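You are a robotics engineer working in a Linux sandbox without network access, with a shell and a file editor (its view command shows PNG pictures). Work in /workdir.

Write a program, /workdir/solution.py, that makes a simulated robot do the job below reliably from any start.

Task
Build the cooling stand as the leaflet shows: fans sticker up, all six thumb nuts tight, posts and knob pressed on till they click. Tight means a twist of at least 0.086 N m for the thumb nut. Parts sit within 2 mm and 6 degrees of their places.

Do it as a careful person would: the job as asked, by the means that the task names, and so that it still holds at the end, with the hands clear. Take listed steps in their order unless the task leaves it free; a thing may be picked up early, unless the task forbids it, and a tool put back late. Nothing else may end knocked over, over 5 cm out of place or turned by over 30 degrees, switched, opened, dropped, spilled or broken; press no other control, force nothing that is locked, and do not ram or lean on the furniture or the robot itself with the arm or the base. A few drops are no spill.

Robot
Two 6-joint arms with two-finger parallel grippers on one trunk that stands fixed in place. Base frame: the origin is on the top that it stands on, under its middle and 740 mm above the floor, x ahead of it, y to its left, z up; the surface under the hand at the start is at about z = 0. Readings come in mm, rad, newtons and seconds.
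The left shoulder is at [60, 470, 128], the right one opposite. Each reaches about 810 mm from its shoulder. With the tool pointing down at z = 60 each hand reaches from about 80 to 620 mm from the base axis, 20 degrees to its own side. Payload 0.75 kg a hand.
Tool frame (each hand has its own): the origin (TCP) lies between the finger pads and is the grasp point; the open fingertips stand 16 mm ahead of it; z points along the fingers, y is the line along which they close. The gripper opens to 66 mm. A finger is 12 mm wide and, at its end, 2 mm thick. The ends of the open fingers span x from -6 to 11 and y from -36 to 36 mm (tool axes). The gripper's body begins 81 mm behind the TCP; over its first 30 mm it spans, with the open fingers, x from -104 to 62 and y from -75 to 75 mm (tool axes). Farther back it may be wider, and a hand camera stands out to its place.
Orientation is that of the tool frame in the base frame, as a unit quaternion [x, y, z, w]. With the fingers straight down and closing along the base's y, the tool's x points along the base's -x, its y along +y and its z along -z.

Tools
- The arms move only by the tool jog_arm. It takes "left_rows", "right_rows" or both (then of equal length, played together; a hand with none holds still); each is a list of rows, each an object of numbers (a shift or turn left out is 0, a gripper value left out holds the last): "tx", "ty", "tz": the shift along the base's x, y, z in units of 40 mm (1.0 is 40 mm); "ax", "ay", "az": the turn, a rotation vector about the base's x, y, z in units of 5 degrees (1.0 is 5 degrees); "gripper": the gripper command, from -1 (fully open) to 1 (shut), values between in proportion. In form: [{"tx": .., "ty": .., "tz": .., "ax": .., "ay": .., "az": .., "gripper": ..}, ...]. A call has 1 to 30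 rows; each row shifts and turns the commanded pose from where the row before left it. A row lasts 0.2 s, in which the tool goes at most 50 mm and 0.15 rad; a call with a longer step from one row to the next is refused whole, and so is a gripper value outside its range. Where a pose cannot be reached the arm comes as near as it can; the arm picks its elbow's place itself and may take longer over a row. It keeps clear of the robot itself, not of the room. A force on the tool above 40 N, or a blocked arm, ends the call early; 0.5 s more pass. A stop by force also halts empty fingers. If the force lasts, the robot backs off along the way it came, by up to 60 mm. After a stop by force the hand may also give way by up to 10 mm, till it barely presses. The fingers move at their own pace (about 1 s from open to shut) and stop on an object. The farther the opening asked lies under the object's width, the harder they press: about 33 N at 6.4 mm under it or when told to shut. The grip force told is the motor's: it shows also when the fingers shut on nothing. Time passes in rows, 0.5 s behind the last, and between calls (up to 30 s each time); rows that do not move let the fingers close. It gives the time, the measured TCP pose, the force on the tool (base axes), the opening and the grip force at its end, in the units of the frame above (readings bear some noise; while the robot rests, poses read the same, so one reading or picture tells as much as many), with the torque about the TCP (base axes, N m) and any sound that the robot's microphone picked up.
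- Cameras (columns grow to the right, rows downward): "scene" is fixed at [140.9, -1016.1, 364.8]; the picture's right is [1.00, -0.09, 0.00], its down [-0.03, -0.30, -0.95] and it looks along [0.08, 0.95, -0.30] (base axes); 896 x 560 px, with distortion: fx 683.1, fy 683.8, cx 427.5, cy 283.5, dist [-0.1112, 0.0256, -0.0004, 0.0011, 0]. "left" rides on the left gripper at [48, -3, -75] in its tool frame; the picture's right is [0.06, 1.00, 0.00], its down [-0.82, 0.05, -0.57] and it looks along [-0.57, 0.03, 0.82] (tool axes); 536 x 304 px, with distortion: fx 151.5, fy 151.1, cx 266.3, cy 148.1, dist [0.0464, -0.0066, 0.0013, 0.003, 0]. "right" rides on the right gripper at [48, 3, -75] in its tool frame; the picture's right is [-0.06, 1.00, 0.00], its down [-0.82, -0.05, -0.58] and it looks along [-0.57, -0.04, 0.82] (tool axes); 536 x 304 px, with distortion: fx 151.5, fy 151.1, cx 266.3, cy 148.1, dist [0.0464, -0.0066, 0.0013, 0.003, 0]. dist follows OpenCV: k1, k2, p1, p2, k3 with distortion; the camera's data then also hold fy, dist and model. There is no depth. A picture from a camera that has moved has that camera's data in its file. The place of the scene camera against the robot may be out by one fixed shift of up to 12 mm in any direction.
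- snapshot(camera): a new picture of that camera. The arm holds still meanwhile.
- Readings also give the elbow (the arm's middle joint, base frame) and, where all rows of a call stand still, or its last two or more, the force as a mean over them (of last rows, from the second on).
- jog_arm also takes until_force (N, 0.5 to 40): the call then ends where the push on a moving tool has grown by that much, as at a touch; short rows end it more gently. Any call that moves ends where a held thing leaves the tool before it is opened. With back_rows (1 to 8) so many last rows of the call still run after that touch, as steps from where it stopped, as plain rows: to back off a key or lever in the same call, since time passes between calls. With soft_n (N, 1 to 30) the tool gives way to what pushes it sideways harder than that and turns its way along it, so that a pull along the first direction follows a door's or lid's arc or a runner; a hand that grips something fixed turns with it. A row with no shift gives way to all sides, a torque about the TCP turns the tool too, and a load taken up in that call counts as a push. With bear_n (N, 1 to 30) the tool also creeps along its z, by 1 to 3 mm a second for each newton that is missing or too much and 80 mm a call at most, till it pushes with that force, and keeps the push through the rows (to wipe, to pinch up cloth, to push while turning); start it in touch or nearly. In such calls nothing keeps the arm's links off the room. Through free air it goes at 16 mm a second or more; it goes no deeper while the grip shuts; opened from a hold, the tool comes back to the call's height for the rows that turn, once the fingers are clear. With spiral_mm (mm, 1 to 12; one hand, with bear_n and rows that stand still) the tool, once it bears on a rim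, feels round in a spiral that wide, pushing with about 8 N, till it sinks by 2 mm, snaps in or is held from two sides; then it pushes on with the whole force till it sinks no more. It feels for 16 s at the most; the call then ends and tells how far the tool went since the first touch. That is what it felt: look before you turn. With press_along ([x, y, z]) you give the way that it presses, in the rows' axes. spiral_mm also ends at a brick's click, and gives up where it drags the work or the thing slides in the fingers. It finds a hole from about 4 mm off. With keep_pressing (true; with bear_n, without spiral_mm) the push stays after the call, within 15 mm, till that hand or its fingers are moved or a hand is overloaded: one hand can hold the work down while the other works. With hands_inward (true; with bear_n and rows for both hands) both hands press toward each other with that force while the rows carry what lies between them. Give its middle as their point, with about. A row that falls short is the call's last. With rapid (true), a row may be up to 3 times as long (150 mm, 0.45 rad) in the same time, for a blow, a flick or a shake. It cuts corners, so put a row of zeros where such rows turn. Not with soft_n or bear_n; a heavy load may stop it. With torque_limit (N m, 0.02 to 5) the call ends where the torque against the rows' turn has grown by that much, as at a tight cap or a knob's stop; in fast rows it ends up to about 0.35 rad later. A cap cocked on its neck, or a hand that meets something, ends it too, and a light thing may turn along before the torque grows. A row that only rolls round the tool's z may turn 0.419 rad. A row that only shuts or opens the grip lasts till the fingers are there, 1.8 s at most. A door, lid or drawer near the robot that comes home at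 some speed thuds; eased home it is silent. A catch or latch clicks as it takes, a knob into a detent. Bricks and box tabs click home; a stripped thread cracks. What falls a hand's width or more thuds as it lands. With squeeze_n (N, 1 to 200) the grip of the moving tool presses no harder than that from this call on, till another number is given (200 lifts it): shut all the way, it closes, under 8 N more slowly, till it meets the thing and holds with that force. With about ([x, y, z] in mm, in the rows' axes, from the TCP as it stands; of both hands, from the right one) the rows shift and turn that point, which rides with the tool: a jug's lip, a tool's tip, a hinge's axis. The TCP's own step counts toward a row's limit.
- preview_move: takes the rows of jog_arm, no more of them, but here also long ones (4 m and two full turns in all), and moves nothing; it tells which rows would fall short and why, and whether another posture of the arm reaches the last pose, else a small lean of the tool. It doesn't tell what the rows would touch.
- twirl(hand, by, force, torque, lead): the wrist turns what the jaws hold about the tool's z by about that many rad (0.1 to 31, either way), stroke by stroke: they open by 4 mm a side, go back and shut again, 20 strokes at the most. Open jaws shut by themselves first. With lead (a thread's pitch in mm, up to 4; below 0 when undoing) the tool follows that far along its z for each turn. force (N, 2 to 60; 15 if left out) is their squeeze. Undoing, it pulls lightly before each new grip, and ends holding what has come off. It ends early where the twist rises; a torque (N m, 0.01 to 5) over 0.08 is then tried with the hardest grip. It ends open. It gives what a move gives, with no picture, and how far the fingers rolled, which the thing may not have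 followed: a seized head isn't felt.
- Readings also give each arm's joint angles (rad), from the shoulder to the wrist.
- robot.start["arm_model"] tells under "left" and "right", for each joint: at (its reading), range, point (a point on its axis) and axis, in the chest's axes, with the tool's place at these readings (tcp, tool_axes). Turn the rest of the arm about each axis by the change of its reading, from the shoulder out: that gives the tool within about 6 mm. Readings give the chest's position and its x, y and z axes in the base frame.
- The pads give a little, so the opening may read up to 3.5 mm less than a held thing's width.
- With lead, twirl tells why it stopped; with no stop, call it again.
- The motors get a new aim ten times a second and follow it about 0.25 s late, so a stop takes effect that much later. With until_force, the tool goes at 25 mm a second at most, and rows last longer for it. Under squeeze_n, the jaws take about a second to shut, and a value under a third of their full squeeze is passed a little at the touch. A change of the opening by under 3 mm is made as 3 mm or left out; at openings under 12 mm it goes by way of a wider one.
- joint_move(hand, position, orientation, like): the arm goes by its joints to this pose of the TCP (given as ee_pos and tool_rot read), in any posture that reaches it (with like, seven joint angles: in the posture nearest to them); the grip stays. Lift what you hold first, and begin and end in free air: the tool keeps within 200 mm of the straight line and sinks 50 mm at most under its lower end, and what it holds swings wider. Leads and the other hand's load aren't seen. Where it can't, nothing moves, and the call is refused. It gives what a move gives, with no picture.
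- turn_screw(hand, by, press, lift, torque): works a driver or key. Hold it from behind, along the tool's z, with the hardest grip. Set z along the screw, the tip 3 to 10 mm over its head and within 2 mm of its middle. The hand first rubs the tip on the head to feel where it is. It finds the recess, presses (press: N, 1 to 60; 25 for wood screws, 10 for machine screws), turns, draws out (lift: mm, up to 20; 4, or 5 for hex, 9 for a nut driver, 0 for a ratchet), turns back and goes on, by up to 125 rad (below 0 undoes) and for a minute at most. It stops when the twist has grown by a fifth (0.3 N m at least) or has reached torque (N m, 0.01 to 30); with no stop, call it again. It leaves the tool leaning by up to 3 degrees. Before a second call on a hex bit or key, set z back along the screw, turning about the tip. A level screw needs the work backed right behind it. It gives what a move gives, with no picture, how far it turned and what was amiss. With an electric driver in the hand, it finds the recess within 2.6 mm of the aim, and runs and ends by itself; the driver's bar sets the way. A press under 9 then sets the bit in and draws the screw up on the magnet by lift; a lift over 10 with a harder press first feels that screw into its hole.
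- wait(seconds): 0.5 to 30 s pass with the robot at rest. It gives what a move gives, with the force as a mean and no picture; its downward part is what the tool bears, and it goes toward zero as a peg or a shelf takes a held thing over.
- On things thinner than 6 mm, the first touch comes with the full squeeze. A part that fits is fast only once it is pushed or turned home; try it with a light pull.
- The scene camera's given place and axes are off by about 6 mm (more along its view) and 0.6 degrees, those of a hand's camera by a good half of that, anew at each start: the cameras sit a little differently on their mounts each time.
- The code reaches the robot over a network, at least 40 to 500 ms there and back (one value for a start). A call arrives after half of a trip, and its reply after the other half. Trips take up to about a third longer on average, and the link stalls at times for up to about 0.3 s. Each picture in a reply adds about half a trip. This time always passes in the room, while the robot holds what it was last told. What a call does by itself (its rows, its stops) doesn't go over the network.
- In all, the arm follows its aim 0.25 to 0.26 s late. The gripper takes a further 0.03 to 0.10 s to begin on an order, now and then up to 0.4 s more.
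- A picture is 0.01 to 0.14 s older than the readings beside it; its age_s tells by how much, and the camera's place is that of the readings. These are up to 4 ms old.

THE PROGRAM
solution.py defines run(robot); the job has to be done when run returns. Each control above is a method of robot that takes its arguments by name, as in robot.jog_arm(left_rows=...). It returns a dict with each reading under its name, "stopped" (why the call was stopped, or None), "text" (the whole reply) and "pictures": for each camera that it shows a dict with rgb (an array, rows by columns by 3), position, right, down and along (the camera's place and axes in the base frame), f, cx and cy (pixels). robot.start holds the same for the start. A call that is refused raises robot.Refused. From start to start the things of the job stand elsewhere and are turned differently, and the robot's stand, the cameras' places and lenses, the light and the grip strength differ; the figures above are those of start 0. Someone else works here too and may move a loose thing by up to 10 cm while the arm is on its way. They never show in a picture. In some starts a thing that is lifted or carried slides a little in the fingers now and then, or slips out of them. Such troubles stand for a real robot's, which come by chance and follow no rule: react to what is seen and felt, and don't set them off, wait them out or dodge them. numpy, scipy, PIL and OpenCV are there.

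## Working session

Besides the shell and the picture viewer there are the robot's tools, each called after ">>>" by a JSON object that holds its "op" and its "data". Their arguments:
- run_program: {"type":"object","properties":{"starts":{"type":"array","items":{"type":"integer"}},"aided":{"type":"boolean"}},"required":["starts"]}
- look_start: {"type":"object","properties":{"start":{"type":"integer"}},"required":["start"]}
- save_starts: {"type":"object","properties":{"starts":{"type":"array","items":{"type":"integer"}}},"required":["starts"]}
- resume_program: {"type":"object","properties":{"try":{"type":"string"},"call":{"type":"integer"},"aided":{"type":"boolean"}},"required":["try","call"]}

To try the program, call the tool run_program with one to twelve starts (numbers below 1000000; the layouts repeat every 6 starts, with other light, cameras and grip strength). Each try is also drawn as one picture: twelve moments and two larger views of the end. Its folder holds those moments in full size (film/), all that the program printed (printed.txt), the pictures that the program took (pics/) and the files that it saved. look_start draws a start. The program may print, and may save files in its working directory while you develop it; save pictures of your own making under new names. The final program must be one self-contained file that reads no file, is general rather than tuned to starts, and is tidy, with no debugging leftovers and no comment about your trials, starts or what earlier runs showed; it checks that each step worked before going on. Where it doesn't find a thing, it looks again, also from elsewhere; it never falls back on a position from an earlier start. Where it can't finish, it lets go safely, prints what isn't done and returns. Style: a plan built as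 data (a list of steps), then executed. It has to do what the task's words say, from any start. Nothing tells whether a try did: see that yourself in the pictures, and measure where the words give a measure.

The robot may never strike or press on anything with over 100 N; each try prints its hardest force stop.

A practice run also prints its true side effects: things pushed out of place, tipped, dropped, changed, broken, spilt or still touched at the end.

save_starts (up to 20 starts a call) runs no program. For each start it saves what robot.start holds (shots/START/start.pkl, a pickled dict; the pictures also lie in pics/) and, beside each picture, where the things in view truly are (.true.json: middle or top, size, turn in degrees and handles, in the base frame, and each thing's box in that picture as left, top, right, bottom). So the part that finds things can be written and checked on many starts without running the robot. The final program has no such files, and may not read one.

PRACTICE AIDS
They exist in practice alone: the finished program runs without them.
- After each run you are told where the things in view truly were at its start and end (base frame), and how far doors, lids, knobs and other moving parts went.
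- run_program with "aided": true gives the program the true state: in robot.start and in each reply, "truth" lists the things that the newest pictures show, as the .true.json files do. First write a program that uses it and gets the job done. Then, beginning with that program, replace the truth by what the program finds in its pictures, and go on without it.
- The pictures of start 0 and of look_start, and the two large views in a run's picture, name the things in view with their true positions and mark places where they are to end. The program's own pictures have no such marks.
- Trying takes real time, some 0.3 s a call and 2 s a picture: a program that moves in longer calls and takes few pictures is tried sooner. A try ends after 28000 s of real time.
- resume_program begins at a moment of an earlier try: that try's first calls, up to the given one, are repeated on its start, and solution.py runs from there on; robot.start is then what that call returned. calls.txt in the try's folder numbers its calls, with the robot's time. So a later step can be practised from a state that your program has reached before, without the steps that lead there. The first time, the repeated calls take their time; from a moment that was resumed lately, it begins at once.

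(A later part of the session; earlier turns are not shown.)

```bash
cd /workdir/dev; cat src/35_parts.py src/50_bench.py
```

```text
# ---------------------------------------------------------------------------- the parts

# A part's frame lies in the middle of its top face.
WORK_AREA = ((50.0, 500.0), (-555.0, 175.0))
CORNER_HOLES = [np.array([x, y, 0.0]) for x in (-20, 20) for y in (-20, 20)]
HUES = {"orange": (12, 40, 0.40), "brass": (37, 66, 0.42), "red": (-18, 13, 0.38),
        "blue": (200, 242, 0.42), "green": (110, 162, 0.22)}  # from, to, least saturation
MAP_STEP = 1.5


def colour_layers(picture):
    """The gray image, then for each of HUES where the picture has that colour."""
    hue, saturation, _ = cv2.split(cv2.cvtColor(picture.rgb, cv2.COLOR_RGB2HSV))
    layers = {name: (((hue - low) % 360 < high - low) & (saturation > least)).astype(np.float32)
              for name, (low, high, least) in HUES.items()}
    return dict(layers, gray=picture.gray)


class TopView:
    """A picture's layers as seen from straight above, for things of a given height."""

    def __init__(self, picture, centre, reach):
        self.picture, self.layers = picture, colour_layers(picture)
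        self.centre, self.reach = centre, reach
        self.axes = [np.arange(max(low - 45, middle - reach - 45), min(high, middle + reach) + 45,
                               MAP_STEP) for middle, (low, high) in zip(centre, WORK_AREA)]
        self.pixels = {}

    def ring(self, layer, z, inner, outer, hidden=0.0):
        """The layer's mean over a ring round every place; hidden where little of the ring shows."""
        if z not in self.pixels:
            pixels = self.picture.project(plane_grid(*self.axes, z))
            self.pixels[z] = pixels, self.picture.shows(pixels).astype(np.float32)
        pixels, shown = self.pixels[z]
        span = np.arange(-int(outer / MAP_STEP), int(outer / MAP_STEP) + 1) * MAP_STEP
        distance = np.hypot(*np.meshgrid(span, span))
        kernel = ((distance >= inner) & (distance <= outer)).astype(np.float32)
        total, cover = (cv2.filter2D(image, -1, kernel / kernel.sum())
                        for image in (sample(self.layers[layer], pixels, cv2.INTER_LINEAR) * shown, shown))
        return np.where(cover > 0.6, total / np.maximum(cover, 0.1), hidden)

    def peaks(self, score, count):
        tops = (score >= cv2.dilate(score, np.ones((13, 13)))) & (score > 0.35)
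        rows, columns = np.nonzero(tops)
        places = []
        for k in np.argsort(-score[rows, columns]):
            place = np.array([self.axes[0][columns[k]], self.axes[1][rows[k]]])
            if all(norm(place - other) > 12 for other in places):
                places.append(place)
        return places[:count]


def darker(inner, outer):
    return 1 - (inner + 3) / (outer + 3)


def filter_score(view):
    contrast = darker(view.ring("gray", 8, 0, 18, 255), view.ring("gray", 8, 22, 26))
    rim = view.ring("orange", 8, 22, 26) - view.ring("orange", 8, 0, 18)
    return np.minimum(1.3 * rim, 5 * contrast)


def fan_score(view):
    blades = view.ring("gray", 15, 12, 21, 255)
    around = np.minimum(view.ring("gray", 15, 0, 8), view.ring("gray", 15, 24, 29))
    return np.minimum(1.5 * darker(blades, around), 1.5 * view.ring("green", 15, 0, 8))


def guard_score(view):
    coloured = sum(view.ring(layer, 12, 0, 28) for layer in ("orange", "blue", "green"))
    contrast = darker(view.ring("gray", 12, 0, 26, 255), view.ring("gray", 12, 33, 42))
    return np.minimum(1.8 * contrast, 1.8 - 3 * coloured)


def nut_score(view):
    return view.ring("brass", 12, 0, 7) - 2 * view.ring("brass", 8, 13, 17)


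def knob_score(view):
    return view.ring("red", 15, 0, 10) - 2 * view.ring("red", 10, 19, 23)


def post_score(view):
    side = (view.ring("blue", 3, 0, 6) + view.ring("blue", 20, 0, 6)) / 2
    cap = darker(view.ring("gray", 48, 0, 9, 255), view.ring("gray", 48, 13, 18))
    return 0.5 * side + 0.9 * np.clip(cap, 0, 0.6) - 0.6 * view.ring("blue", 48, 0, 9)


def silhouette(points, out, height, camera):
    """A prism's outline: its upper edge where the camera is inside it, else its lower edge."""
    outside = ((camera - points) * out).sum(1) > 0
    return points - outside[:, None] * height * UP


HOLE_EDGES = [circle_edges(hole, 2.15, 10, False) for hole in CORNER_HOLES]
FILTER_EDGES = np.vstack([circle_edges(np.zeros(3), 21.9, 48, False)] + HOLE_EDGES)
FAN_EDGES = np.vstack([circle_edges(np.zeros(3), 23.0, 48, False)] + HOLE_EDGES)
NUT_EDGES = np.vstack([circle_edges(np.zeros(3), 7.25, 32, True), circle_edges(np.zeros(3), 1.85, 8, False, 2)])
NUT_HEAD = 9.0  # the height of its knurled head; below that it is narrower
SQUARE_OUTLINE = rounded_outline(25, 25, 4.5, 2.5)


def guard_edges(camera):
    points, out = SQUARE_OUTLINE
    return edges(silhouette(points, out, 3, camera), -out)


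def cylinder_edges(radius, height, camera):
    out = heading((np.arange(64) + 0.5) * np.pi / 32)
    rows = [edges(silhouette(radius * out, out, height, camera), out)]
    distance = norm(camera[:2])
    if distance > 2 * radius:
        for side in (-1, 1):
            graze = heading(np.arctan2(camera[1], camera[0]) + side * np.arccos(radius / distance))
            depths = np.arange(2, height - 1, 4.0)
            rows.append(edges(radius * graze - depths[:, None] * UP, graze, UP))
    return np.vstack(rows)


def mixed(*weights):
    return lambda picture: picture.rgb @ np.float32(weights)


def tint(*weights):
    """How strongly a colour shows, in light and in shade alike."""
    return lambda picture: 100 * (picture.rgb @ np.float32(weights)) / (picture.gray + 12)


@dataclass(frozen=True)
class Kind:
    name: str
    square: bool
    width: float
    height: float
    rests_at: float  # the height of its underside as it is laid out
    grip_depth: float  # how far the fingertips reach below its top
    image: callable  # makes of a picture the image in which its edges show best
    edges: callable
    score: callable

    @property
    def opening(self):
        return min(self.width + 16, FULL_OPENING)

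    @property
    def travel_height(self):
        return TRAVEL_Z + TIP + max(self.height - self.grip_depth, 0)

    def fills(self, opening):
        return self.width - 4.5 < opening < self.width + 2

    def corners(self, pose):
        angles = np.arange(8) * np.pi / 4 + np.pi / 4
        rim = heading(angles[::2]) * np.sqrt(2) if self.square else heading(angles) * 1.08
        return apply(pose, np.r_[rim * self.width / 2, rim * self.width / 2 - self.height * UP])


FILTER = Kind("dust filter", True, 50, 8, 0, 6.5, mixed(0.7, 0.3, 0), lambda _: FILTER_EDGES, filter_score)
FAN = Kind("fan", True, 50, 15, 0, 11, mixed(0.3, 0.5, 0.2), lambda _: FAN_EDGES, fan_score)
GUARD = Kind("finger guard", True, 50, 3, 9, 7, mixed(0.2, 0.7, 0.1), guard_edges, guard_score)
NUT = Kind("thumb nut", False, 14.5, 12, 0, 9, mixed(1, 0, -1), lambda _: NUT_EDGES, nut_score)
POST = Kind("post", False, 21, 48, 0, 20, mixed(-0.2, -0.8, 0),
            lambda camera: cylinder_edges(10, 48, camera), post_score)
KNOB = Kind("knob", False, 20.5, 17, 0, 13, tint(1, -1, 0),
            lambda camera: cylinder_edges(10.25, 17, camera), knob_score)
KINDS = (FILTER, FAN, GUARD, NUT, POST, KNOB)


@dataclass(eq=False)
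class Sighting:
    kind: Kind
    pose: np.ndarray
    support: float = 1.0
    distance: float = 1.0
    fallen: bool = False  # it may lie aslant, or on other things

    @property
    def place(self):
        return self.pose[:2, 3]

    def overlaps(self, other):
        return (norm(other.place - self.place) < 0.42 * (other.kind.width + self.kind.width)
                and not (self.fallen != other.fallen and self.kind is not other.kind))


def fit_part(pictures, kind, pose, spread, reaches):
    """Fits a part near pose; the search widths are in mm."""
    spread = np.array(spread, float)
    if not kind.square:
        spread[5] = 1e-4
    scale = np.mean([picture.focal[0] / norm((pose - picture.pose)[:3, 3]) for picture in pictures])
    return fit_edges([(picture, kind.image(picture)) for picture in pictures], kind.edges, pose, spread,
                     np.maximum(scale * np.array(reaches), 1.5), 4.0)


def fit_lying(picture, kind, pose):
    return fit_part([picture], kind, pose, (3, 3, kind.width / 35, 0.01, 0.01, 0.1), (4, 2, 2, 0))


def fit_outline(picture, kind, pose, spread):
    """Fits a round part by its dark outline against the white plate."""
    flank = NUT_HEAD if kind is NUT else kind.height
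    return fit_edges([(picture, -picture.rgb.min(2))], lambda camera: cylinder_edges(kind.width / 2, flank, camera),
                     pose, (*spread, 1e-4), (5, 3, 2, 1.5), 8.0)


def match_square(picture, kind, place, z):
    """A square part's pose near place, by the best match of its pattern."""
    image = {FILTER: picture.rgb @ np.float32((1, 0, -1)), FAN: picture.gray,
             GUARD: -60 * np.log(picture.gray + 5)}[kind]
    span = np.arange(-48, 48.1, 1.0)
    grid = plane_grid(place[0] + span, place[1] + span, z)
    view, shown = picture.top_view(image, grid)
    patch = plane_grid(span[12:-12], span[12:-12], 0)
    radius, slots = norm(patch, axis=-1), 0
    if kind is GUARD:
        slots = 0.5 * correlation(4 * picture.top_view(-picture.rgb[..., 2], grid)[0], shown,
                                  np.cos((radius - 7.6) * 2 * np.pi / 4.15), (radius > 4) & (radius < 22))
    guesses = []
    for yaw in np.arange(0, 90, 6) * DEG:
        local = np.abs(patch @ rotation(UP * yaw))[..., :2]
        outside = local.max(-1) - 25
        pattern = outside < 0
        weights = (outside < 4) * (radius > 17) * 1.0
        if kind is not GUARD:
            pattern &= (radius > 23) & (norm(local - 20, axis=-1) > 2.5)
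            weights[outside > 0] *= 0.4
        score = (correlation(view, shown, pattern, weights) + slots)[36:-36, 36:-36]
        best = np.unravel_index(score.argmax(), score.shape)
        guesses.append((score[best], level(*grid[36:-36, 36:-36][best], yaw)))
    return max(guesses, key=lambda guess: guess[0])


def guess_parts(view, kind):
    """Level poses at which the view may show a part of this kind, with how well each matches."""
    picture, z = view.picture, kind.rests_at + kind.height
    if min(len(axis) for axis in view.axes) < 30:
        return
    for place in view.peaks(kind.score(view).astype(np.float32), 8):
        steep = norm(np.r_[place, z] - picture.pose[:3, 3]) < 1.8 * (picture.pose[2, 3] - z)
        if (steep and norm(place - view.centre) < view.reach
                and all(low < value < high for value, (low, high) in zip(place, WORK_AREA))):
            yield match_square(picture, kind, place, z) if kind.square else (1, level(*place, z))


def find_parts(picture, kinds, centre, reach):
    """The parts of these kinds that stand on the table within reach of centre."""
    view, found = TopView(picture, centre, reach), []
    for kind in kinds:
        for match, pose in guess_parts(view, kind):
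            if match < (0.5 if kind is GUARD else 0.35):
                continue
            fit = fit_lying(picture, kind, pose)
            if fit.support < 0.6 or fit.matched < 20 or kind is GUARD and not black_frame(picture, fit.pose):
                continue
            pose = along_rails(picture, fit.pose) if kind is GUARD else fit.pose
            found.append(Sighting(kind, pose, fit.support * min(match, 1), norm(pose[:3, 3] - picture.pose[:3, 3])))
    return found


def find_fallen(pictures, kind, centre, base):
    """The parts of a kind near centre, also those that lie aslant or on other things."""
    def fit_freely(views, pose):
        return fit_part(views, kind, pose, (6, 6, 15, *[0.25 if kind.square else 0.01] * 2, 0.2), (5, 4, 3, 2, 2, 0))

    tilts = [np.eye(4)] + [frame(axes=rotation(0.4 * heading(k * np.pi / 3))) for k in range(6)] * kind.square
    past_base = [picture.without([apply(base, PLATE_OUTLINE[0])]) for picture in pictures]
    found = []
    for picture, floor in itertools.product(pictures, (0, 25, 50)):
        lowered = copy.copy(picture)
        lowered.pose = raised(picture.pose, -floor)
        for _, guess in guess_parts(TopView(lowered, centre, 170), kind):
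            guess = raised(guess, floor)
            if any(norm((guess - part.pose)[:3, 3]) < 10 and part.support > 0.8 for part in found):
                continue
            fit = max((fit_freely([picture], guess @ tilt) for tilt in tilts), key=lambda fit: fit.matched)
            if fit.support < 0.5 or fit.matched < 20:
                continue
            for pose in (fit.pose, level(*fit.pose[:3, 3], yaw_of(fit.pose)), guess):
                fit = fit_freely(past_base if pose[2, 3] < 20 else pictures, pose)
                if fit.support > 0.6 and fit.matched > 60 and (kind is not GUARD or black_frame(picture, fit.pose)):
                    found.append(Sighting(kind, fit.pose, fit.support, 100.0, fallen=True))
    return found


def along_rails(picture, pose):
    """A guard's pose, with its x along the wooden rails that it lies on."""
    points = [(a * x, b * y, -3) for a in (-1, 1) for b in (-1, 1) for x in (28, 32, 36) for y in (9, 13)]

    def wood(trial):
        colours = sample(picture.rgb, picture.project(apply(trial, [points])))[0]
        return np.maximum(colours[:, 0] - colours[:, 2], 0).sum()

    return max((pose, pose @ level(0, 0, 0, np.pi / 2)), key=wood)


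def black_frame(picture, pose):
    """Whether the frame of a square part is colourless and darker than what lies round it."""
    def colour(out):
        points = [(a * x, b * y, 0) for a in (-1, 1) for b in (-1, 1) for x, y in ((out, 14), (14, out))]
        return np.median(sample(picture.rgb, picture.project(apply(pose, [points])))[0], 0)

    return np.ptp(colour(22)) < 0.4 * colour(22).max() and colour(22).mean() < 0.88 * colour(36).mean()


# ---------------------------------------------------------------------------- the table

TRAVEL_Z = 95.0  # nothing on the table reaches this high
EASEL_FOOT = 462.0  # the leaflet leans back at 60 degrees from here or farther out, clear of the parts

# Points on the outside of a finger (the +y one, shut) and of the gripper's body, in the tool frame.
FINGER_SKIN = np.array([(x, y, z) for z, y in ((16, 3), (11, 5), (6, 7), (0, 10), (-6, 12), (-14, 16), (-22, 19),
                                               (-29, 25), (-36, 31), (-50, 42))
                        for x in np.linspace(-7, 11, 7)], float)
BODY_SKIN = np.array([(x, side * y, -81) for x, y in ((62, 0), (62, 25), (20, 75), (-20, 75), (-104, 22))
                      for side in (-1, 1)], float)


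def hand_points(opening, width=None):
    """Points on the hand, and where its fingers pass as they shut down to width."""
    finger = np.vstack([FINGER_SKIN + (0, half, 0) for half in np.arange(opening / 2, (width or opening) / 2 - 3, -3)])
    return np.vstack([finger, finger * (1, -1, 1), BODY_SKIN])


def gap_to(points, pose, half, square):
    """How far points are from an upright block or cylinder with its top face at pose."""
    local = apply(inverse(pose), points)
    aside = (np.abs(local[:, :2]) - half).max(1) if square else norm(local[:, :2], axis=1) - half
    return np.maximum(aside, local[:, 2])


def crowding(gaps):
    """What it costs to come this near to things."""
    return sum(weight * np.maximum(room - gaps, 0).sum() for room, weight in ((12, 0.7), (4, 3), (1.5, 15)))


class Bench:
    """What is known of the table: the base, the parts that lie about and the steps that are built."""

    def __init__(self, shoulders):
        self.shoulders = shoulders
        self.base = None
        self.loose = []
        self.built = []

    def seat(self, step):
        return self.base @ frame(step.seat)

    def under_base(self, place):
        return gap_to(np.r_[place, 0][None], self.base, PLATE_HALF, True)[0] < 0

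    def without_built(self, picture, base):
        return picture.without([step.kind.corners(base @ frame(step.seat)) for step in self.built])

    def fit_base(self, picture, guess, spread, reaches):
        return fit_edges([(self.without_built(picture, guess), picture.gray)], base_edges, guess,
                         (spread, spread, 0.5, 0.002, 0.002, spread / 150), reaches)

    def enter(self, part):
        """Lists a part as loose, unless a better sighting tells of something else at its place."""
        rivals = [other for other in self.loose if other.overlaps(part)]
        if all(part.support / part.distance > other.support / other.distance for other in rivals):
            self.loose = [other for other in self.loose if other not in rivals] + [part]

    def note(self, picture, centre, reach):
        for part in find_parts(self.without_built(picture, self.base), KINDS, centre, reach):
            if not self.under_base(part.place):
                self.enter(part)

    def see_again(self, picture, part):
        """Brings a part's pose and its surroundings up to date; tells whether it is still there."""
        self.loose.remove(part)
        fit = fit_lying(picture, part.kind, part.pose)
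        note('   again', round(fit.support, 2), show(fit.pose))
        if fit.support > 0.5:
            part.pose, part.distance = fit.pose, 1.0
            self.loose.append(part)
        self.note(picture, part.place, 140)
        part.distance = norm(part.pose[:3, 3] - picture.pose[:3, 3])
        return part in self.loose

    def gaps(self, points, ignored=None):
        """How near the points come to each thing but the table and the ignored part."""
        bodies = [(self.base, PLATE_HALF, True), (frame((0, 0, 400)), 45, False)]
        for shoulder in self.shoulders:
            bodies += [(frame(shoulder * (1, 1, 0) + height * UP), radius, False)
                       for radius, height in ((100, 20), (62, 400))]
        bodies += [(self.base @ frame(stud + STUD_HEIGHT * UP), 2, False) for stud in STUDS]
        bodies += [(self.seat(step), step.kind.width / 2, step.kind.square) for step in self.built]
        bodies += [(part.pose, part.kind.width / 2, part.kind.square)
                   for part in self.loose if part is not ignored]
        laid_out = ignored.place[0] + ignored.kind.width / 2 + 20 if ignored and not ignored.fallen else 0
        easel = (max(EASEL_FOOT, laid_out) - points[:, 0]) * np.sin(60 * DEG) + points[:, 2] * np.cos(60 * DEG)
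        return np.array([easel.min()] + [gap_to(points, *body).min() for body in bodies])

    def could_be_new(self, part):
        """Whether a fallen part is none of the known ones, nor lies inside anything built."""
        known = ([self.seat(step) for step in self.built if step.kind is part.kind]
                 + [other.pose for other in self.loose if other.kind is part.kind])
        solids = [(self.base, PLATE_HALF, True)] + [(self.seat(step), step.kind.width / 2, step.kind.square)
                                                    for step in self.built]
        corners = part.kind.corners(part.pose)
        points = np.vstack([corners, (corners + corners.mean(0)) / 2])
        return (all(norm((pose - part.pose)[:3, 3]) > 7 for pose in known) and points[:, 2].min() > -6
                and all(gap_to(points, *solid).min() > -6 for solid in solids))
```

```bash
cd /workdir/dev; cat src/40_arm.py; cat mkf.py ed.py mk.sh e14.py log.py
```

```text
# ---------------------------------------------------------------------------- the arms

REAL_JOINTS = [0, 1, 3, 4, 5, 6]
FULL_OPENING = 66.0
STRAIGHT_ELBOW = 0.2  # its reading when the arm is stretched out
TIP = 16.0  # the fingertips stand this far ahead of the tool's origin
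GIVE = np.array([0, 1, 1, 0, 5, 0]) / 210e3  # of the joints that press down, in rad for each N mm


class Chain:
    """An arm's nominal kinematics, which its readings follow."""

    def __init__(self, model, chest):
        self.zero = np.array(model["at"])[REAL_JOINTS]
        self.limits = np.array(model["range"])[REAL_JOINTS]
        self.points = np.array(model["point"])[REAL_JOINTS] + chest
        axes = np.array(model["axis"])[REAL_JOINTS]
        self.axes = axes / norm(axes, axis=1)[:, None]
        self.home = frame(np.array(model["tcp"]) + chest,
                          Rotation.from_matrix(np.array(model["tool_axes"]).T).as_matrix())

    def links(self, q):
        """The tool's pose, and each joint's point and axis."""
        pose, points, axes = np.eye(4), [], []
        for point, axis, angle in zip(self.points, self.axes, q - self.zero):
            points.append(apply(pose, point))
            axes.append(pose[:3, :3] @ axis)
            turn = rotation(axis * angle)
            pose = pose @ frame(point - turn @ point, turn)
        return pose @ self.home, np.array(points), np.array(axes)

    def pose(self, q):
        return self.links(q)[0]

    def jacobian(self, q):
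        pose, points, axes = self.links(q)
        return pose, np.r_[np.cross(axes, pose[:3, 3] - points).T, axes.T]

    def shoulder_load(self, q):
        """Roughly the weight's torque on the shoulder (N m), less that at half reach."""
        pose, points, axes = self.links(q)
        masses = np.array([0.4, 0.775, 0.575, 0.6])
        places = np.array([points[1], points[2], points[4], apply(pose, (-10, 0, -80))])
        return np.cross(masses @ (places - points[1]), -9.81e-3 * UP) @ axes[1] - 4.4

    def solve(self, goal, q):
        """The joint angles near q that give this pose, or None."""
        q = np.array(q)
        for _ in range(40):
            pose, jacobian = self.jacobian(q)
            error = np.r_[goal[:3, 3] - pose[:3, 3], rotation_vector(goal[:3, :3] @ pose[:3, :3].T)]
            step = np.linalg.lstsq(jacobian, error, rcond=None)[0]
            size = np.abs(step).max()
            if size < 1e-6:
                return q
            q += step * min(1, 0.4 / size)
        return None


class Calibration:
    """How the true arm differs from its readings, learnt from views of the base.

    The unknowns are the joints' offsets (6), the shoulder's sag (1), the camera's place on the
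    hand (6), the arm's place in the world (6) and the base's x, y and yaw.
    """

    SPREAD = np.r_[0.03, 0.02, 0.02, 0.06, 0.06, 0.06, 0.001, [5] * 3, [0.007] * 3,
                   20, 20, 5, 0.012, 0.012, 0.005]
    VIEW_NOISE = np.diag(np.array([0.25] * 3 + [0.0012] * 3) ** 2)

    def __init__(self, chain, given_eye):
        self.chain, self.given_eye = chain, given_eye
        self.foot = frame(chain.points[0] * (1, 1, 0))
        self.views = []
        self.adopt(np.zeros(22))

    def adopt(self, values):
        self.values = values
        self.eye = self.given_eye @ twist(values[7:13])
        self.mount = self.foot @ twist(values[13:19]) @ inverse(self.foot)

    def error(self, load):
        return self.values[:6] + np.eye(6)[1] * self.values[6] * load

    def tool(self, q, load=None):
        load = self.chain.shoulder_load(q) if load is None else load
        return self.mount @ self.chain.pose(q + self.error(load))

    def solve(self, goal, q):
        true = self.chain.solve(inverse(self.mount) @ goal, q + self.values[:6])
        return None if true is None else true - self.error(self.chain.shoulder_load(true))

    def add(self, q, picture, fit):
        self.views.append((q, self.chain.shoulder_load(q), inverse(picture.pose) @ fit.pose,
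                           np.linalg.inv(fit.information + 1e-6 * np.eye(6)) + self.VIEW_NOISE))

    def update(self, base, base_spread):
        """Fits the unknowns to all views and returns the base's pose."""
        spread = np.r_[self.SPREAD, base_spread]
        whiten = [np.linalg.cholesky(np.linalg.inv(view[3])).T for view in self.views]

        def placed(values):
            return base @ level(values[19], values[20], 0, values[21])

        def misfit(scaled):
            self.adopt(scaled * spread)
            return np.concatenate([
                scale @ untwist(inverse(placed(self.values)) @ self.tool(q, load) @ self.eye @ seen)
                for (q, load, seen, _), scale in zip(self.views, whiten)])

        scaled = np.r_[self.values[:19], 0, 0, 0] / spread
        for turn in range(4):
            miss = misfit(scaled)
            slopes = np.stack([(misfit(scaled + e) - miss) / 1e-5 for e in np.eye(22) * 1e-5], 1)
            weights = 1 / (1 + (miss / 3) ** 2) if turn > 1 else np.ones(len(miss))
            scaled -= np.linalg.solve(slopes.T @ (slopes * weights[:, None]) + np.eye(22),
                                      slopes.T @ (weights * miss) + scaled)
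        self.adopt(scaled * spread)
        return placed(self.values)


class Lag:
    """How far each joint's aim must lead it: a bias, and a friction band in the way it moves."""

    def __init__(self, chain):
        self.chain = chain
        self.state = np.c_[[0, -0.002, -0.010, 0, 0, 0], [4, 15.6, 9, 4, 4.5, 3.6] * np.array(1e-3)]
        self.covariance = np.array([np.diag([0.008, 0.1 * band]) ** 2 for band in self.state[:, 1]])

    def lead(self, q, ways):
        lead = self.state[:, 0] + ways * self.state[:, 1]
        lead[1] += self.chain.shoulder_load(q) * (ways[1] * 0.0017 - 0.004)
        return lead

    def learn(self, surprise, ways, travel):
        self.covariance[:, 0, 0] += (0.01 * travel) ** 2 + 0.0005 ** 2
        for joint in np.flatnonzero(ways):
            row, covariance = np.array([1, ways[joint]]), self.covariance[joint]
            gain = covariance @ row / (row @ covariance @ row + (0.002 if joint < 3 else 0.004) ** 2)
            self.state[joint] += gain * np.clip(surprise[joint], -0.03, 0.03)
            covariance -= np.outer(gain, row @ covariance)


class Arm:
    """Moves one arm in the world frame, making up for its soft joints and its false readings."""

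    def __init__(self, robot, side):
        self.robot, self.side = robot, side
        start = robot.start
        self.chain = Chain(start["arm_model"][side], np.array(start["chest position"]))
        self.shoulder = self.chain.points[1]
        self.lag = Lag(self.chain)
        self.aim, self.adrift = self.chain.home, False
        self.white = np.ones(3)
        self.held = None  # the part in its fingers, with its pose in the tool frame
        self.sounds = ""
        self.take(start)
        eye = inverse(self.read_pose()) @ self.camera_reading(start["pictures"][side])
        self.calibration = Calibration(self.chain, eye)

    @staticmethod
    def camera_reading(data):
        axes = Rotation.from_matrix(np.c_[data["right"], data["down"], data["along"]])
        return frame(data["position"], axes.as_matrix())

    def read(self, name):
        return self.reply[f"{self.side}_{name}"]

    def read_pose(self):
        return frame(self.read("ee_pos"), Rotation.from_quat(self.read("tool_rot")).as_matrix())

    def take(self, reply):
        self.reply = reply
        joints = np.array(self.read("joint angles"))[REAL_JOINTS]
        finer = self.chain.solve(self.read_pose(), joints)
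        self.q = joints if finer is None else finer
        self.opening = self.read("gripper_width")
        self.sounds += str(reply.get("heard", ""))
        return reply

    @property
    def tool(self):
        return self.calibration.tool(self.q)

    def look(self):
        data = self.robot.snapshot(camera=self.side)["pictures"][self.side]
        q = self.chain.solve(self.camera_reading(data) @ inverse(self.calibration.given_eye), self.q)
        self.q = self.q if q is None else q
        picture = Picture(data, self.tool @ self.calibration.eye, self.white)
        picture.hide_fingers(self.tool, self.opening, 3 if len(self.calibration.views) > 5 else 9)
        return picture

    def bearing(self, place):
        return np.arctan2(place[1] - self.shoulder[1], place[0] - self.shoulder[0])

    def solve(self, goal):
        """The joint readings at which the tool truly has this pose, or None if out of reach."""
        bearing = self.bearing(goal[:3, 3])
        spin = wrapped(bearing - yaw_of(goal) + np.pi)
        q = self.calibration.solve(goal, np.array([bearing, 0.2, 1.6, 0, 1.3, spin]))
        if q is None or (np.abs(q - self.chain.limits.mean(1))
                         > np.diff(self.chain.limits)[:, 0] / 2 - 0.06).any():
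            return None
        wrist = self.chain.links(q)[1]
        stretched = norm(wrist[2] - wrist[1]) + norm(wrist[4] - wrist[2])
        return q if norm(wrist[4] - wrist[1]) < 0.98 * stretched else None

    @staticmethod
    def row(start, end, count=1):
        values = np.r_[(end[:3, 3] - start[:3, 3]) / 40,
                       rotation_vector(end[:3, :3] @ start[:3, :3].T) / (5 * DEG)] / count
        return dict(zip(("tx", "ty", "tz", "ax", "ay", "az"), values.tolist()))

    def allowed(self, goal, height):
        """Whether the robot would travel to goal without shying from its own body."""
        angles = [None] if self.solve(goal) is None else [self.solve(pose) for pose in self.route(goal, height)[1:]]
        if any(q is None for q in angles):
            return False
        poses = [self.aim] + [self.chain.pose(q) for q in angles]
        rows = [self.row(start, end) for start, end in zip(poses, poses[1:])]
        try:
            return "fall short" not in self.robot.preview_move(**{self.side + "_rows": rows})["text"]
        except self.robot.Refused:
            return False

    def send(self, poses, opening=None):
        """Plays poses of the readings' frame as rows."""
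        rows = []
        for pose in poses:
            count = int(max(norm(pose[:3, 3] - self.aim[:3, 3]) / 49,
                            norm(rotation_vector(pose[:3, :3] @ self.aim[:3, :3].T)) / 0.147)) + 1
            rows += [self.row(self.aim, pose, count) for _ in range(count)]
            self.aim = pose
        if opening is not None:
            rows[0]["gripper"] = float(np.clip(1 - 2 * opening / FULL_OPENING, -1, 1))
        for first in range(0, len(rows), 30):
            reply = self.take(self.robot.jog_arm(**{self.side + "_rows": rows[first:first + 30]}))
            if reply["stopped"] or "out of reach" in reply["text"]:
                self.resume()
                raise Failed(f"the {self.side} arm stopped: {reply['stopped'] or 'out of reach'}")
            if self.held and not self.held.kind.fills(self.opening):
                raise Failed(f"the {self.held.kind.name} slipped out of the fingers")

    def resume(self):
        """Takes up the aim again, roughly, after the robot has moved it by itself."""
        self.aim = self.chain.pose(self.q + self.lag.lead(self.q, np.zeros(6)))
        self.adrift = True

    def anchor(self, q):
        """Goes by the joints to q, which makes the aim exactly known; the hand has to be in free air."""
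        aim = self.chain.pose(q + self.lag.lead(q, np.zeros(6)))
        try:
            self.take(self.robot.joint_move(hand=self.side, position=aim[:3, 3].tolist(),
                                            orientation=Rotation.from_matrix(aim[:3, :3]).as_quat().tolist(),
                                            like=np.insert(q, 2, 0).tolist()))
            self.aim, self.adrift = aim, False
        except self.robot.Refused:
            pass

    def bend_elbow(self, q):
        """Takes a stretched arm to q by its joints; on a straight line the elbow may bend the wrong way."""
        for _ in range(5):
            if self.q[2] > STRAIGHT_ELBOW + 0.4:
                return
            if self.q[2] < STRAIGHT_ELBOW:
                self.anchor(np.r_[self.q[:2], 0.08, self.q[3], min(self.q[4], 2.1), self.q[5]])
            self.anchor(q)
        raise Failed(f"the {self.side} elbow does not bend")

    def follow(self, path, opening=None, free=True):
        """Leads the joints along a path, then rests the aim amid their friction bands."""
        start, ways, aims = self.q, np.zeros(6), []
        for before, q in zip([start] + path, path):
            ways = np.where(np.abs(q - before) > 2e-4, np.sign(q - before), ways)
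            aims.append(q + self.lag.lead(q, ways))
        aims += [aims[-1], aims[-1], path[-1] + self.lag.lead(path[-1], np.zeros(6))]
        self.send([self.chain.pose(aim) for aim in aims], opening)
        if free and not self.adrift:
            self.lag.learn(path[-1] - self.q, ways, np.abs(path[-1] - start).max())

    def move(self, *goals, opening=None, step=30.0, free=True):
        """Goes through the poses on straight lines, with a short rest at each corner."""
        path, pose, q = [], self.tool, self.q
        for goal in goals:
            path += path[-1:]
            shift = goal[:3, 3] - pose[:3, 3]
            turn = rotation_vector(goal[:3, :3] @ pose[:3, :3].T)
            count = int(max(norm(shift) / step, norm(turn) / 0.12)) + 1
            for part in np.arange(1, count + 1) / count:
                q = self.calibration.solve(
                    frame(pose[:3, 3] + part * shift, rotation(part * turn) @ pose[:3, :3]), q)
                if q is None:
                    raise Failed(f"the {self.side} arm cannot reach that far")
                path.append(q)
            pose = goal
        self.follow(path, opening, free)

    def route(self, goal, height):
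        """The poses of a way to goal that keeps the tool at or above height."""
        start, end = (raised(pose, max(height - pose[2, 3], 0)) for pose in (self.tool, goal))
        q = self.solve(goal)
        if q is None:
            raise Failed(f"the {self.side} arm cannot reach that far")
        middle = (start[:3, 3] + end[:3, 3]) / 2
        unwind = [pointing_down(middle, self.bearing(middle))] if abs(q[5] - self.q[5]) > 2 else []
        return [start] + unwind + [end, goal]

    def travel(self, goal, height, opening=None):
        if self.adrift:
            self.move(self.route(goal, height)[0])
            self.anchor(self.q)
        self.move(*self.route(goal, height), opening=opening)

    def settle(self, goal, point=(0, 0, TIP), tolerance=0.5, tries=4, free=True):
        """Brings a point of the tool exactly over its goal; the wrist makes the last corrections."""
        wanted = self.calibration.solve(goal, self.q)
        if wanted is None:
            raise Failed(f"the {self.side} arm cannot reach that far")
        for turn in range(tries + 1):
            tool = self.tool
            error = apply(goal, point) - apply(tool, point)
            lean = rotation_vector(goal[:3, :3] @ tool[:3, :3].T)
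            if turn == tries or (np.hypot(norm(error[:2]), 20 * lean[2]) < tolerance
                                 and abs(error[2]) < 1 + tolerance and norm(lean) < 0.012 + 0.01 * tolerance):
                return norm(error[:2])
            if turn and norm(error) > 6.5:
                raise Failed(f"something is in the {self.side} hand's way")
            step = wanted - self.q
            step[np.abs(step) < np.array([3, 3, 3, 0, 0, 3]) * (1e-3 if turn < 2 else 1.5e-3)] = 0
            for _ in range(2):
                here = apply(self.calibration.tool(self.q + step), point)
                slopes = np.stack([(apply(self.calibration.tool(self.q + step + e), point) - here)
                                   for e in np.eye(6)[3:5] * 1e-4], 1) / 1e-4
                step[3:5] += np.linalg.solve(slopes[:2], (apply(goal, point) - here)[:2])
            step[np.abs(step) < 0.8e-3] = 0
            self.follow([self.q + step], free=free)

    def swing(self, q, rise):
        """The joint angles after the shoulder alone has raised the tool by rise."""
        return q + np.eye(6)[1] * rise / self.chain.jacobian(q)[1][2, 1]

    def sink(self, line, depth, force=0.0):
        """Goes down by depth along the upright through a pose, pressing harder by force if blocked."""
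        height = self.tool[2, 3]
        q = self.calibration.solve(raised(line, height - depth - line[2, 3]), self.q)
        self.follow([q - force * self.chain.jacobian(q)[1][2] * GIVE], free=False)
        return height - self.tool[2, 3]

    def press(self, line, bottom, most):
        """Sinks till the tool is down at bottom, something snaps home or most newtons do not move it."""
        force = 0
        while force <= most and self.tool[2, 3] > bottom and "snap" not in self.sounds:
            if self.sink(line, min(3, self.tool[2, 3] - bottom + 1.5), force) < 0.7:
                force += 4
        self.sink(line, 0)

    def roll(self, angle, pace=0.41, **options):
        """Turns the wrist alone, by pace in each row; returns why it was stopped, if it was."""
        count = int(abs(angle) / pace) + 1
        rows = [self.row(self.aim, self.aim @ level(0, 0, 0, angle / count)) for _ in range(count)]
        self.aim = self.aim @ level(0, 0, 0, angle)
        reply = self.take(self.robot.jog_arm(**{self.side + "_rows": rows}, **options))
        if reply["stopped"] or "out of reach" in reply["text"]:
            self.resume()
        return reply["stopped"]

    def rise(self, height):
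        self.move(raised(self.tool, height), step=10, free=False)

    def grip(self, opening):
        self.send([self.aim], opening)
        return self.opening


"""mkf.py: writes the final solution.py (src without the dev notes)."""
import glob,re,ast
text=''.join(open(f).read() for f in sorted(glob.glob('/workdir/dev/src/*.py')))
lines=text.split('\n'); drop=set()
for node in ast.walk(ast.parse(text)):
    if isinstance(node,ast.Expr) and isinstance(node.value,ast.Call) and getattr(node.value.func,'id','')=='note':
        drop|=set(range(node.lineno-1,node.end_lineno))
out='\n'.join(l for k,l in enumerate(lines) if k not in drop).rstrip()+'\n'
open('/workdir/solution.py','w').write(out); compile(out,'s','exec')
print(len(out.split('\n')),'lines; long:')
for k,l in enumerate(out.split('\n'),1):
    if len(l)>120: print(k,len(l),l.strip()[:70])
# unused or undefined names
import builtins
tree=ast.parse(out); loads={n.id for n in ast.walk(tree) if isinstance(n,ast.Name) and isinstance(n.ctx,ast.Load)}|{n.attr for n in ast.walk(tree) if isinstance(n,ast.Attribute) and isinstance(n.ctx,ast.Load)}|{n.value for n in ast.walk(tree) if isinstance(n,ast.Constant) and isinstance(n.value,str)}
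defs={n.name for n in ast.walk(tree) if isinstance(n,(ast.FunctionDef,ast.ClassDef))}|{n.id for n in ast.walk(tree) if isinstance(n,ast.Name) and isinstance(n.ctx,ast.Store)}|{n.attr for n in ast.walk(tree) if isinstance(n,ast.Attribute) and isinstance(n.ctx,ast.Store)}
args={n.arg for n in ast.walk(tree) if isinstance(n,ast.arg)}|{n.name for n in ast.walk(tree) if isinstance(n,ast.ExceptHandler)}|{(a.asname or a.name) for n in ast.walk(tree) if isinstance(n,(ast.Import,ast.ImportFrom)) for a in n.names}
print('unused',sorted(d for d in defs-loads if not d.startswith('_')))
print('undefined',sorted({n.id for n in ast.walk(tree) if isinstance(n,ast.Name) and isinstance(n.ctx,ast.Load)}-defs-args-set(dir(builtins))))
for f in ast.walk(tree):
    if isinstance(f,ast.FunctionDef):
        st={n.id for n in ast.walk(f) if isinstance(n,ast.Name) and isinstance(n.ctx,ast.Store)}|{a.arg for a in f.args.args}; ld={n.id for n in ast.walk(f) if isinstance(n,ast.Name) and isinstance(n.ctx,ast.Load)}
        u=[x for x in st-ld if not x.startswith('_') and x!='self']
        if u: print('  unused in',f.name,u)
def sub(f,a,b,c=1):
    f={'G':'10_geometry','P':'20_picture','S':'30_base','K':'35_parts','A':'40_arm','B':'50_bench','U':'60_builder','R':'70_run'}.get(f,f); f=f'/workdir/dev/src/{f}.py'
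    s=open(f).read(); assert s.count(a)>=1,(f,a); assert c!=1 or s.count(a)==1,(f,a,s.count(a)); open(f,'w').write(s.replace(a,b))
#!/bin/sh
# mk.sh [extra files]: joins src/*.py and the extras into solution.py
cd /workdir/dev; cat src/*.py "$@" > ../solution.py
# dev wrapper round the real run(): trace, states and pictures
traced(Builder,'choose_grip',lambda s,r,arm,p: note('  grasp',arm.side,p.kind.name,p.pose[:3,3],'spin',round(wrapped(yaw_of(p.pose@r)+np.pi-arm.bearing(p.place))/DEG),'pitch',round(np.arctan2(r[0,2],-r[2,2])/DEG),'x',round(apply(r,(0,0,TIP))[0])))
traced(Builder,'survey',lambda s,r,*a: note('survey',s.right.robot.n,' '.join(f"{p.kind.name[-4:]}({p.place[0]:.0f},{p.place[1]:.0f})" for p in s.bench.loose)))
_run,_carry,_print=run,carry_out,print
def print(*a,**k):
    _print(*a,**k)
    if 'file' not in k:
        note('  FAILED' if sys.exc_info()[0] else 'END',BUILDER[0].right.robot.n,*a)
        if sys.exc_info()[0] and sys.exc_info()[0] is not Failed: note(traceback.format_exc())
def carry_out(builder,step):
    if not BUILDER: BUILDER.append(builder)
    robot=builder.right.robot; robot.tag=step.name; note(step.name,robot.n,'t',builder.right.reply['t'])
    ok=_carry(builder,step); dump_state(builder,robot.n); return ok
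def run(robot):
    robot=Logged(robot)
    try: _run(robot)
    finally: save(robot)


# ---- dev only
import pickle, os, time, sys, io, traceback
np.set_printoptions(precision=2, suppress=True, linewidth=200)
def show(T):
    x = untwist(T); return np.r_[x[:3], np.degrees(x[3:])]
TRACE = open('trace.txt', 'w')
def note(*a):
    print(*a, file=TRACE); TRACE.flush()
class Logged:
    def __init__(s, robot):
        s._r = robot; s.start = robot.start; s.Refused = robot.Refused; s.log = []; s.n = 0; s.tag = None; s.truth = robot.start.get('truth')
    def __getattr__(s, name):
        if name.startswith('__'): raise AttributeError(name)
        f = getattr(s._r, name)
        def call(**k):
            s.n += 1
            r = f(**k)
            if 'truth' in r: s.truth = r['truth']
            fr = sys._getframe(1); where = []
            while fr: where.append(fr.f_code.co_name); fr = fr.f_back
            s.log.append(dict(n=s.n, name=name, k=k, tag=s.tag, where=where[:8], r={a: b for a, b in r.items() if a != 'pictures'}))
            return r
        return call
PICS = []; BUILDER = []
_look = Arm.look
def look(s):
    _snap = s.robot.snapshot; got = {}
    class R:
        def snapshot(_, **k):
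            got['r'] = _snap(**k); return got['r']
    keep = s.robot; s.robot = R()
    try: p = _look(s)
    finally: s.robot = keep
    d = dict(got['r']['pictures'][s.side]); d['rgb'] = np.asarray(d['rgb'], np.uint8)
    B = BUILDER[0] if BUILDER else None
    PICS.append(dict(n=keep.n, tag=keep.tag, by=sys._getframe(1 + (sys._getframe(1).f_code.co_name == 'look_at')).f_code.co_name, data=d, pose=p.pose.copy(), tool=s.tool, q=s.q.copy(), opening=s.opening, side=s.side, white=s.white, truth=got['r'].get('truth'),
                     base=B and B.bench.base, built=B and [t.name for t in B.bench.built], held=s.held and (s.held.kind.name, s.held.pose.copy())))
    return p
Arm.look = look
def save(robot, **extra):
    pickle.dump(dict(log=robot.log, pics=PICS, start=robot.start, **extra), open('log.pkl', 'wb'))
def dump_state(B, n):
    def arm(a): return dict(aim=a.aim, adrift=a.adrift, white=a.white, lag=(a.lag.state.copy(), a.lag.covariance.copy()), values=a.calibration.values, views=list(a.calibration.views), reply={k: v for k, v in a.reply.items() if k != 'pictures'})
    S = dict(left=arm(B.left), right=arm(B.right), base=B.bench.base, loose=[(p.kind.name, p.pose, p.support, p.distance) for p in B.bench.loose], built=[t.name for t in B.bench.built], held=B.right.held and (B.right.held.kind.name, B.right.held.pose), middle=B.middle, n=n, start=B.right.robot.start)
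    os.makedirs('states', exist_ok=True); pickle.dump(S, open(f'states/{n}.pkl', 'wb'))
def load_state(robot, path, plan):
    S = pickle.load(open(path, 'rb')); robot.start = S['start']; robot.n = S['n']; B = Builder(robot); K = {k.name: k for k in KINDS}
    for a in (B.left, B.right):
        d = S[a.side]; a.aim = d['aim']; a.adrift = d['adrift']; a.white = d['white']; a.lag.state, a.lag.covariance = d['lag']; a.calibration.adopt(d['values']); a.calibration.views = d['views']; a.take(d['reply'])
    B.bench.base = S['base']; B.bench.loose = [Sighting(K[k], p, s, d) for k, p, s, d in S['loose']]; B.bench.built = [t for t in plan if t.name in S['built']]
    B.middle = S.get('middle', .85); B.right.held = S['held'] and Sighting(K[S["held"][0]], S["held"][1])
    return B
def traced(cls, name, after):
    f = getattr(cls, name)
    def g(s, *a, **k):
        r = f(s, *a, **k); after(s, r, *a, **k); return r
    setattr(cls, name, g)
traced(Arm, 'settle', lambda s, r, goal, *a, **k: note('   settle', s.robot.n, round(r, 2), 'dz', round(s.tool[2, 3] - goal[2, 3], 2), 'lean', np.degrees(rotation_vector(goal[:3, :3] @ s.tool[:3, :3].T))))
traced(Arm, 'grip', lambda s, r, o, **k: note('   grip', s.robot.n, o, '->', r, s.read('grip_force'), 'tool', s.tool[:3, 3]))
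def brief(r): return {k: v for k, v in r.items() if k not in ('truth', 'text', 'pictures', 'right_tool_rot', 'right_elbow', 'right_joint angles', 'right_ee_pos') and not k.startswith(('left', 'chest', 'right joints')) and v is not None}
```

```bash
cd /workdir/dev; cat e13.py c_round.py c_drop.py util.py a51.py trf.sh; ls /workdir; ls /workdir/tries 2>/dev/null | tail -50 | tr '\n' ' '
```

```text
# dev runner: whole plan with trace; optional injected slips
import builtins, random
traced(Builder,'choose_grip',lambda s,r,arm,p: note('  grasp',arm.side,p.kind.name,p.pose[:3,3],'spin',round(wrapped(yaw_of(p.pose@r)+np.pi-arm.bearing(p.place))/DEG),'pitch',round(np.arctan2(r[0,2],-r[2,2])/DEG),'x',round(apply(r,(0,0,TIP))[0])))
traced(Builder,'survey',lambda s,r,*a: note('survey',s.right.robot.n,' '.join(f"{p.kind.name[-4:]}({p.place[0]:.0f},{p.place[1]:.0f})" for p in s.bench.loose)))
SLIP={}
_send=Arm.send
def send(s,poses,opening=None):
    if s.held and SLIP.get('left',0)>0 and opening is None:
        SLIP['rows']=SLIP.get('rows',0)-len(poses)-5
        if SLIP['rows']<0:
            SLIP['left']-=1; SLIP['rows']=random.uniform(*SLIP['span']); k=random.randrange(len(poses)); held,s.held=s.held,None
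            if k>1: _send(s,poses[:k-1])
            _send(s,poses[max(k-1,0):k+2],min(held.kind.width+12,66)); _send(s,[s.aim]*3); s.held=held
            note('  DROPPED',s.robot.n,sys._getframe(3).f_code.co_name,s.tool[:3,3])
            if s.tool[2,3]<TRAVEL_Z: s.held=None; s.rise(25); s.held=held
            return _send(s,[s.aim],0)
    return _send(s,poses,opening)
Arm.send=send
def run(robot):
    robot=Logged(robot); plan=make_plan(); random.seed(int(robot.start['right_ee_pos'][0]*10+robot.start['left_ee_pos'][1]*1000)); fails=[]
    try:
        if robot.start['t']>1:
            B=load_state(robot,STATE,plan); plan=[t for t in plan if t.kind and t not in B.bench.built]
        else: B=Builder(robot)
        BUILDER.append(B)
        for step in plan:
            if step.kind and not WANT(step): continue
            SLIP.update(left=DROPS(step),span=(10,190)); SLIP['rows']=random.uniform(*SLIP['span'])
            for attempt in range(ATTEMPTS):
                robot.tag=step.name; note(step.name,robot.n,'t',B.right.reply['t'])
                try:
                    if attempt: B.recover()
                    for action in step.actions: getattr(B,action)(step)
                    break
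                except (Failed,robot.Refused) as f:
                    note('  FAILED',robot.n,f); fails.append(step.name)
                if attempt>=GIVE_UP: attempt=ATTEMPTS; break
            else: attempt=ATTEMPTS
            if attempt==ATTEMPTS:
                print('gave up at',step.name)
                if not GO_ON: B.withdraw(); return
                B.lift_clear(); B.lost=None
            dump_state(B,robot.n)
        print('done; retries',len(fails))
    finally: save(robot)
GO_ON=False; STATE=None; WANT=lambda t: True; DROPS=lambda t: 0; GIVE_UP=10
WANT=lambda t: t.name.endswith(' 1') or t.kind is POST or t.name=='thumb nut 2'; DROPS=lambda t: int(bool(t.kind) and not t.kind.square); GIVE_UP=2; GO_ON=True
SURVEY_ONLY=True
_fp=Builder.find_part
def find_part(s,kind):
    if s.lost and s.lost.kind is kind: note('  lost at',s.lost.place)
    if not [p for p in s.bench.loose if p.kind is kind] and not (s.lost and s.lost.kind is kind): raise Failed('none left')
    if s.lost and s.lost.kind is kind:
        ok=s.seek(kind,s.lost.place); s.lost=None
        if not ok: note('  FAILED NOT FOUND')
        if not [p for p in s.bench.loose if p.kind is kind]: raise Failed('none left')
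    return _fp(s,kind)
Builder.find_part=find_part
WANT=lambda t: t.kind.square; DROPS=lambda t: int(bool(t.kind)); GIVE_UP=3
import sys,pickle,glob,importlib,types,json
import numpy as np,cv2
np.set_printoptions(precision=2,suppress=True,linewidth=220)
S=types.ModuleType('S'); sys.modules['S']=S
exec(compile('note=lambda *a:None; show=lambda T:0\n'+''.join(open(f).read() for f in sorted(glob.glob('/workdir/dev/src/*.py'))),'S','exec'),S.__dict__)
globals().update({k:v for k,v in S.__dict__.items() if not k.startswith('__')})
from lib0 import sheet,plot
np.set_printoptions(precision=2,suppress=True,linewidth=220)
def show(T):
    x=untwist(T); return np.r_[x[:3],np.degrees(x[3:])]
class U(pickle.Unpickler):
    def find_class(s,m,n):
        return getattr(S,n) if hasattr(S,n) and not m.startswith(('numpy','builtins','scipy')) else super().find_class(m,n)
def load(run): return U(open(glob.glob(f'/workdir/runs/{run}*/log.pkl')[0],'rb')).load()
def pic(p,margin=3):
    P=Picture(p['data'],p['pose'],p.get('white',(1,1,1))); P.hide_fingers(p['tool'],p['opening'],margin); P.tool=p['tool']; return P
def u8(a): return np.clip(a,0,255).astype(np.uint8)
def big(a,s): return cv2.resize(u8(a),None,fx=s,fy=s,interpolation=cv2.INTER_CUBIC)
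def crop(P,point,half,s):
    u,v=P.project(np.array(point,float)); return big(cv2.getRectSubPix(u8(P.rgb),(2*half,2*half),(float(round(u)+.5),float(round(v)+.5))),s)
def rowpose(T,row):
    g=lambda k:row.get(k,0)
    return frame(T[:3,3]+40*np.array([g('tx'),g('ty'),g('tz')]),rotation(5*DEG*np.array([g('ax'),g('ay'),g('az')]))@T[:3,:3])
def recal(D,side='right'):
    class Rb: start=D['start']
    a=Arm(Rb,side); a.calibration.adopt(D['values'])
    for p in D['pics']:
        if p['side']==side: p['tool']=a.calibration.tool(p['q']); p['pose']=p['tool']@a.calibration.eye
    if 'white' not in D['pics'][0]:
        w=[]
        for p in D['pics'][:13]:
            P=pic(p); uv=P.project(apply(D['base'],[(x,-25,0) for x in (-40,-20,0,20,40)])); w+=list(sample(P.rgb,uv[:,None])[:,0][P.shows(uv)])
        w=np.array(w); w=np.median(w/w.mean(1)[:,None],0)
        for p in D['pics']: p['white']=w
    return a
from util import *
import re
plan=make_plan()
def builder(run,n):
    D=load(run); f=sorted([f for f in glob.glob(f'/workdir/runs/{run}/states/*') if int(f.split('/')[-1][:-4])<=n],key=lambda f:int(f.split('/')[-1][:-4]))[-1]
    St=pickle.load(open(f,'rb'))
    class R: start=St['start']
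    B=Builder(R); K={k.name:k for k in KINDS}
    for a in (B.left,B.right):
        d=St[a.side]; a.aim=d['aim']; a.calibration.adopt(d['values']); a.calibration.views=d['views']; a.take(d['reply']); a.white=d['white']
    B.bench.base=St['base']; B.bench.loose=[Sighting(K[k],p,s,d) for k,p,s,d in St['loose']]; B.bench.built=[t for t in plan if t.name in St['built']]
    return B,D
if __name__=='__main__':
  for run,n,kind in (('020_start35',1400,POST),('020_start30',1330,POST),('020_start39',650,GUARD)):
    B,D=builder(run,n); a=B.right; print(run,a.calibration.values[:6]/DEG)
    for part in B.bench.loose:
      if part.kind is kind:
        print(' ',part.place,'r',norm(part.place-a.shoulder[:2]))
        for c,yaw,pitch in B.grasps(a,part)[:4]:
            T=holding(kind,part.pose[:3,3],yaw,pitch); Rd=a.chain.pose(a.solve(T)); tip=apply(Rd,(0,0,TIP))
            print('    ',round(c,1),'spin',round(wrapped(yaw-a.bearing(part.place))/DEG),'pitch',round(pitch/DEG),'read r',round(norm(tip[:2]-a.shoulder[:2])),'z',round(tip[2]),'read pitch',round(np.degrees(Rd[:3,2]@heading(a.bearing(tip)))))
#!/bin/sh
# trf.sh RUN: only steps, drops, failures, searches
./tr.sh $1 | grep "DROPPED\|FAILED\|sought\|base again\|^[a-z]" | grep -v "^survey" | sed 's/np.float64//g; s/array//g; s/\.[0-9]*\([] ,]\)/\1/g; s/[(),]//g; s/  */ /g; s/\]\s*[01]\.[0-9]* \[.*/]/' | cut -c1-110
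dev
pics
runs
shots
solution.py
start0
v
```

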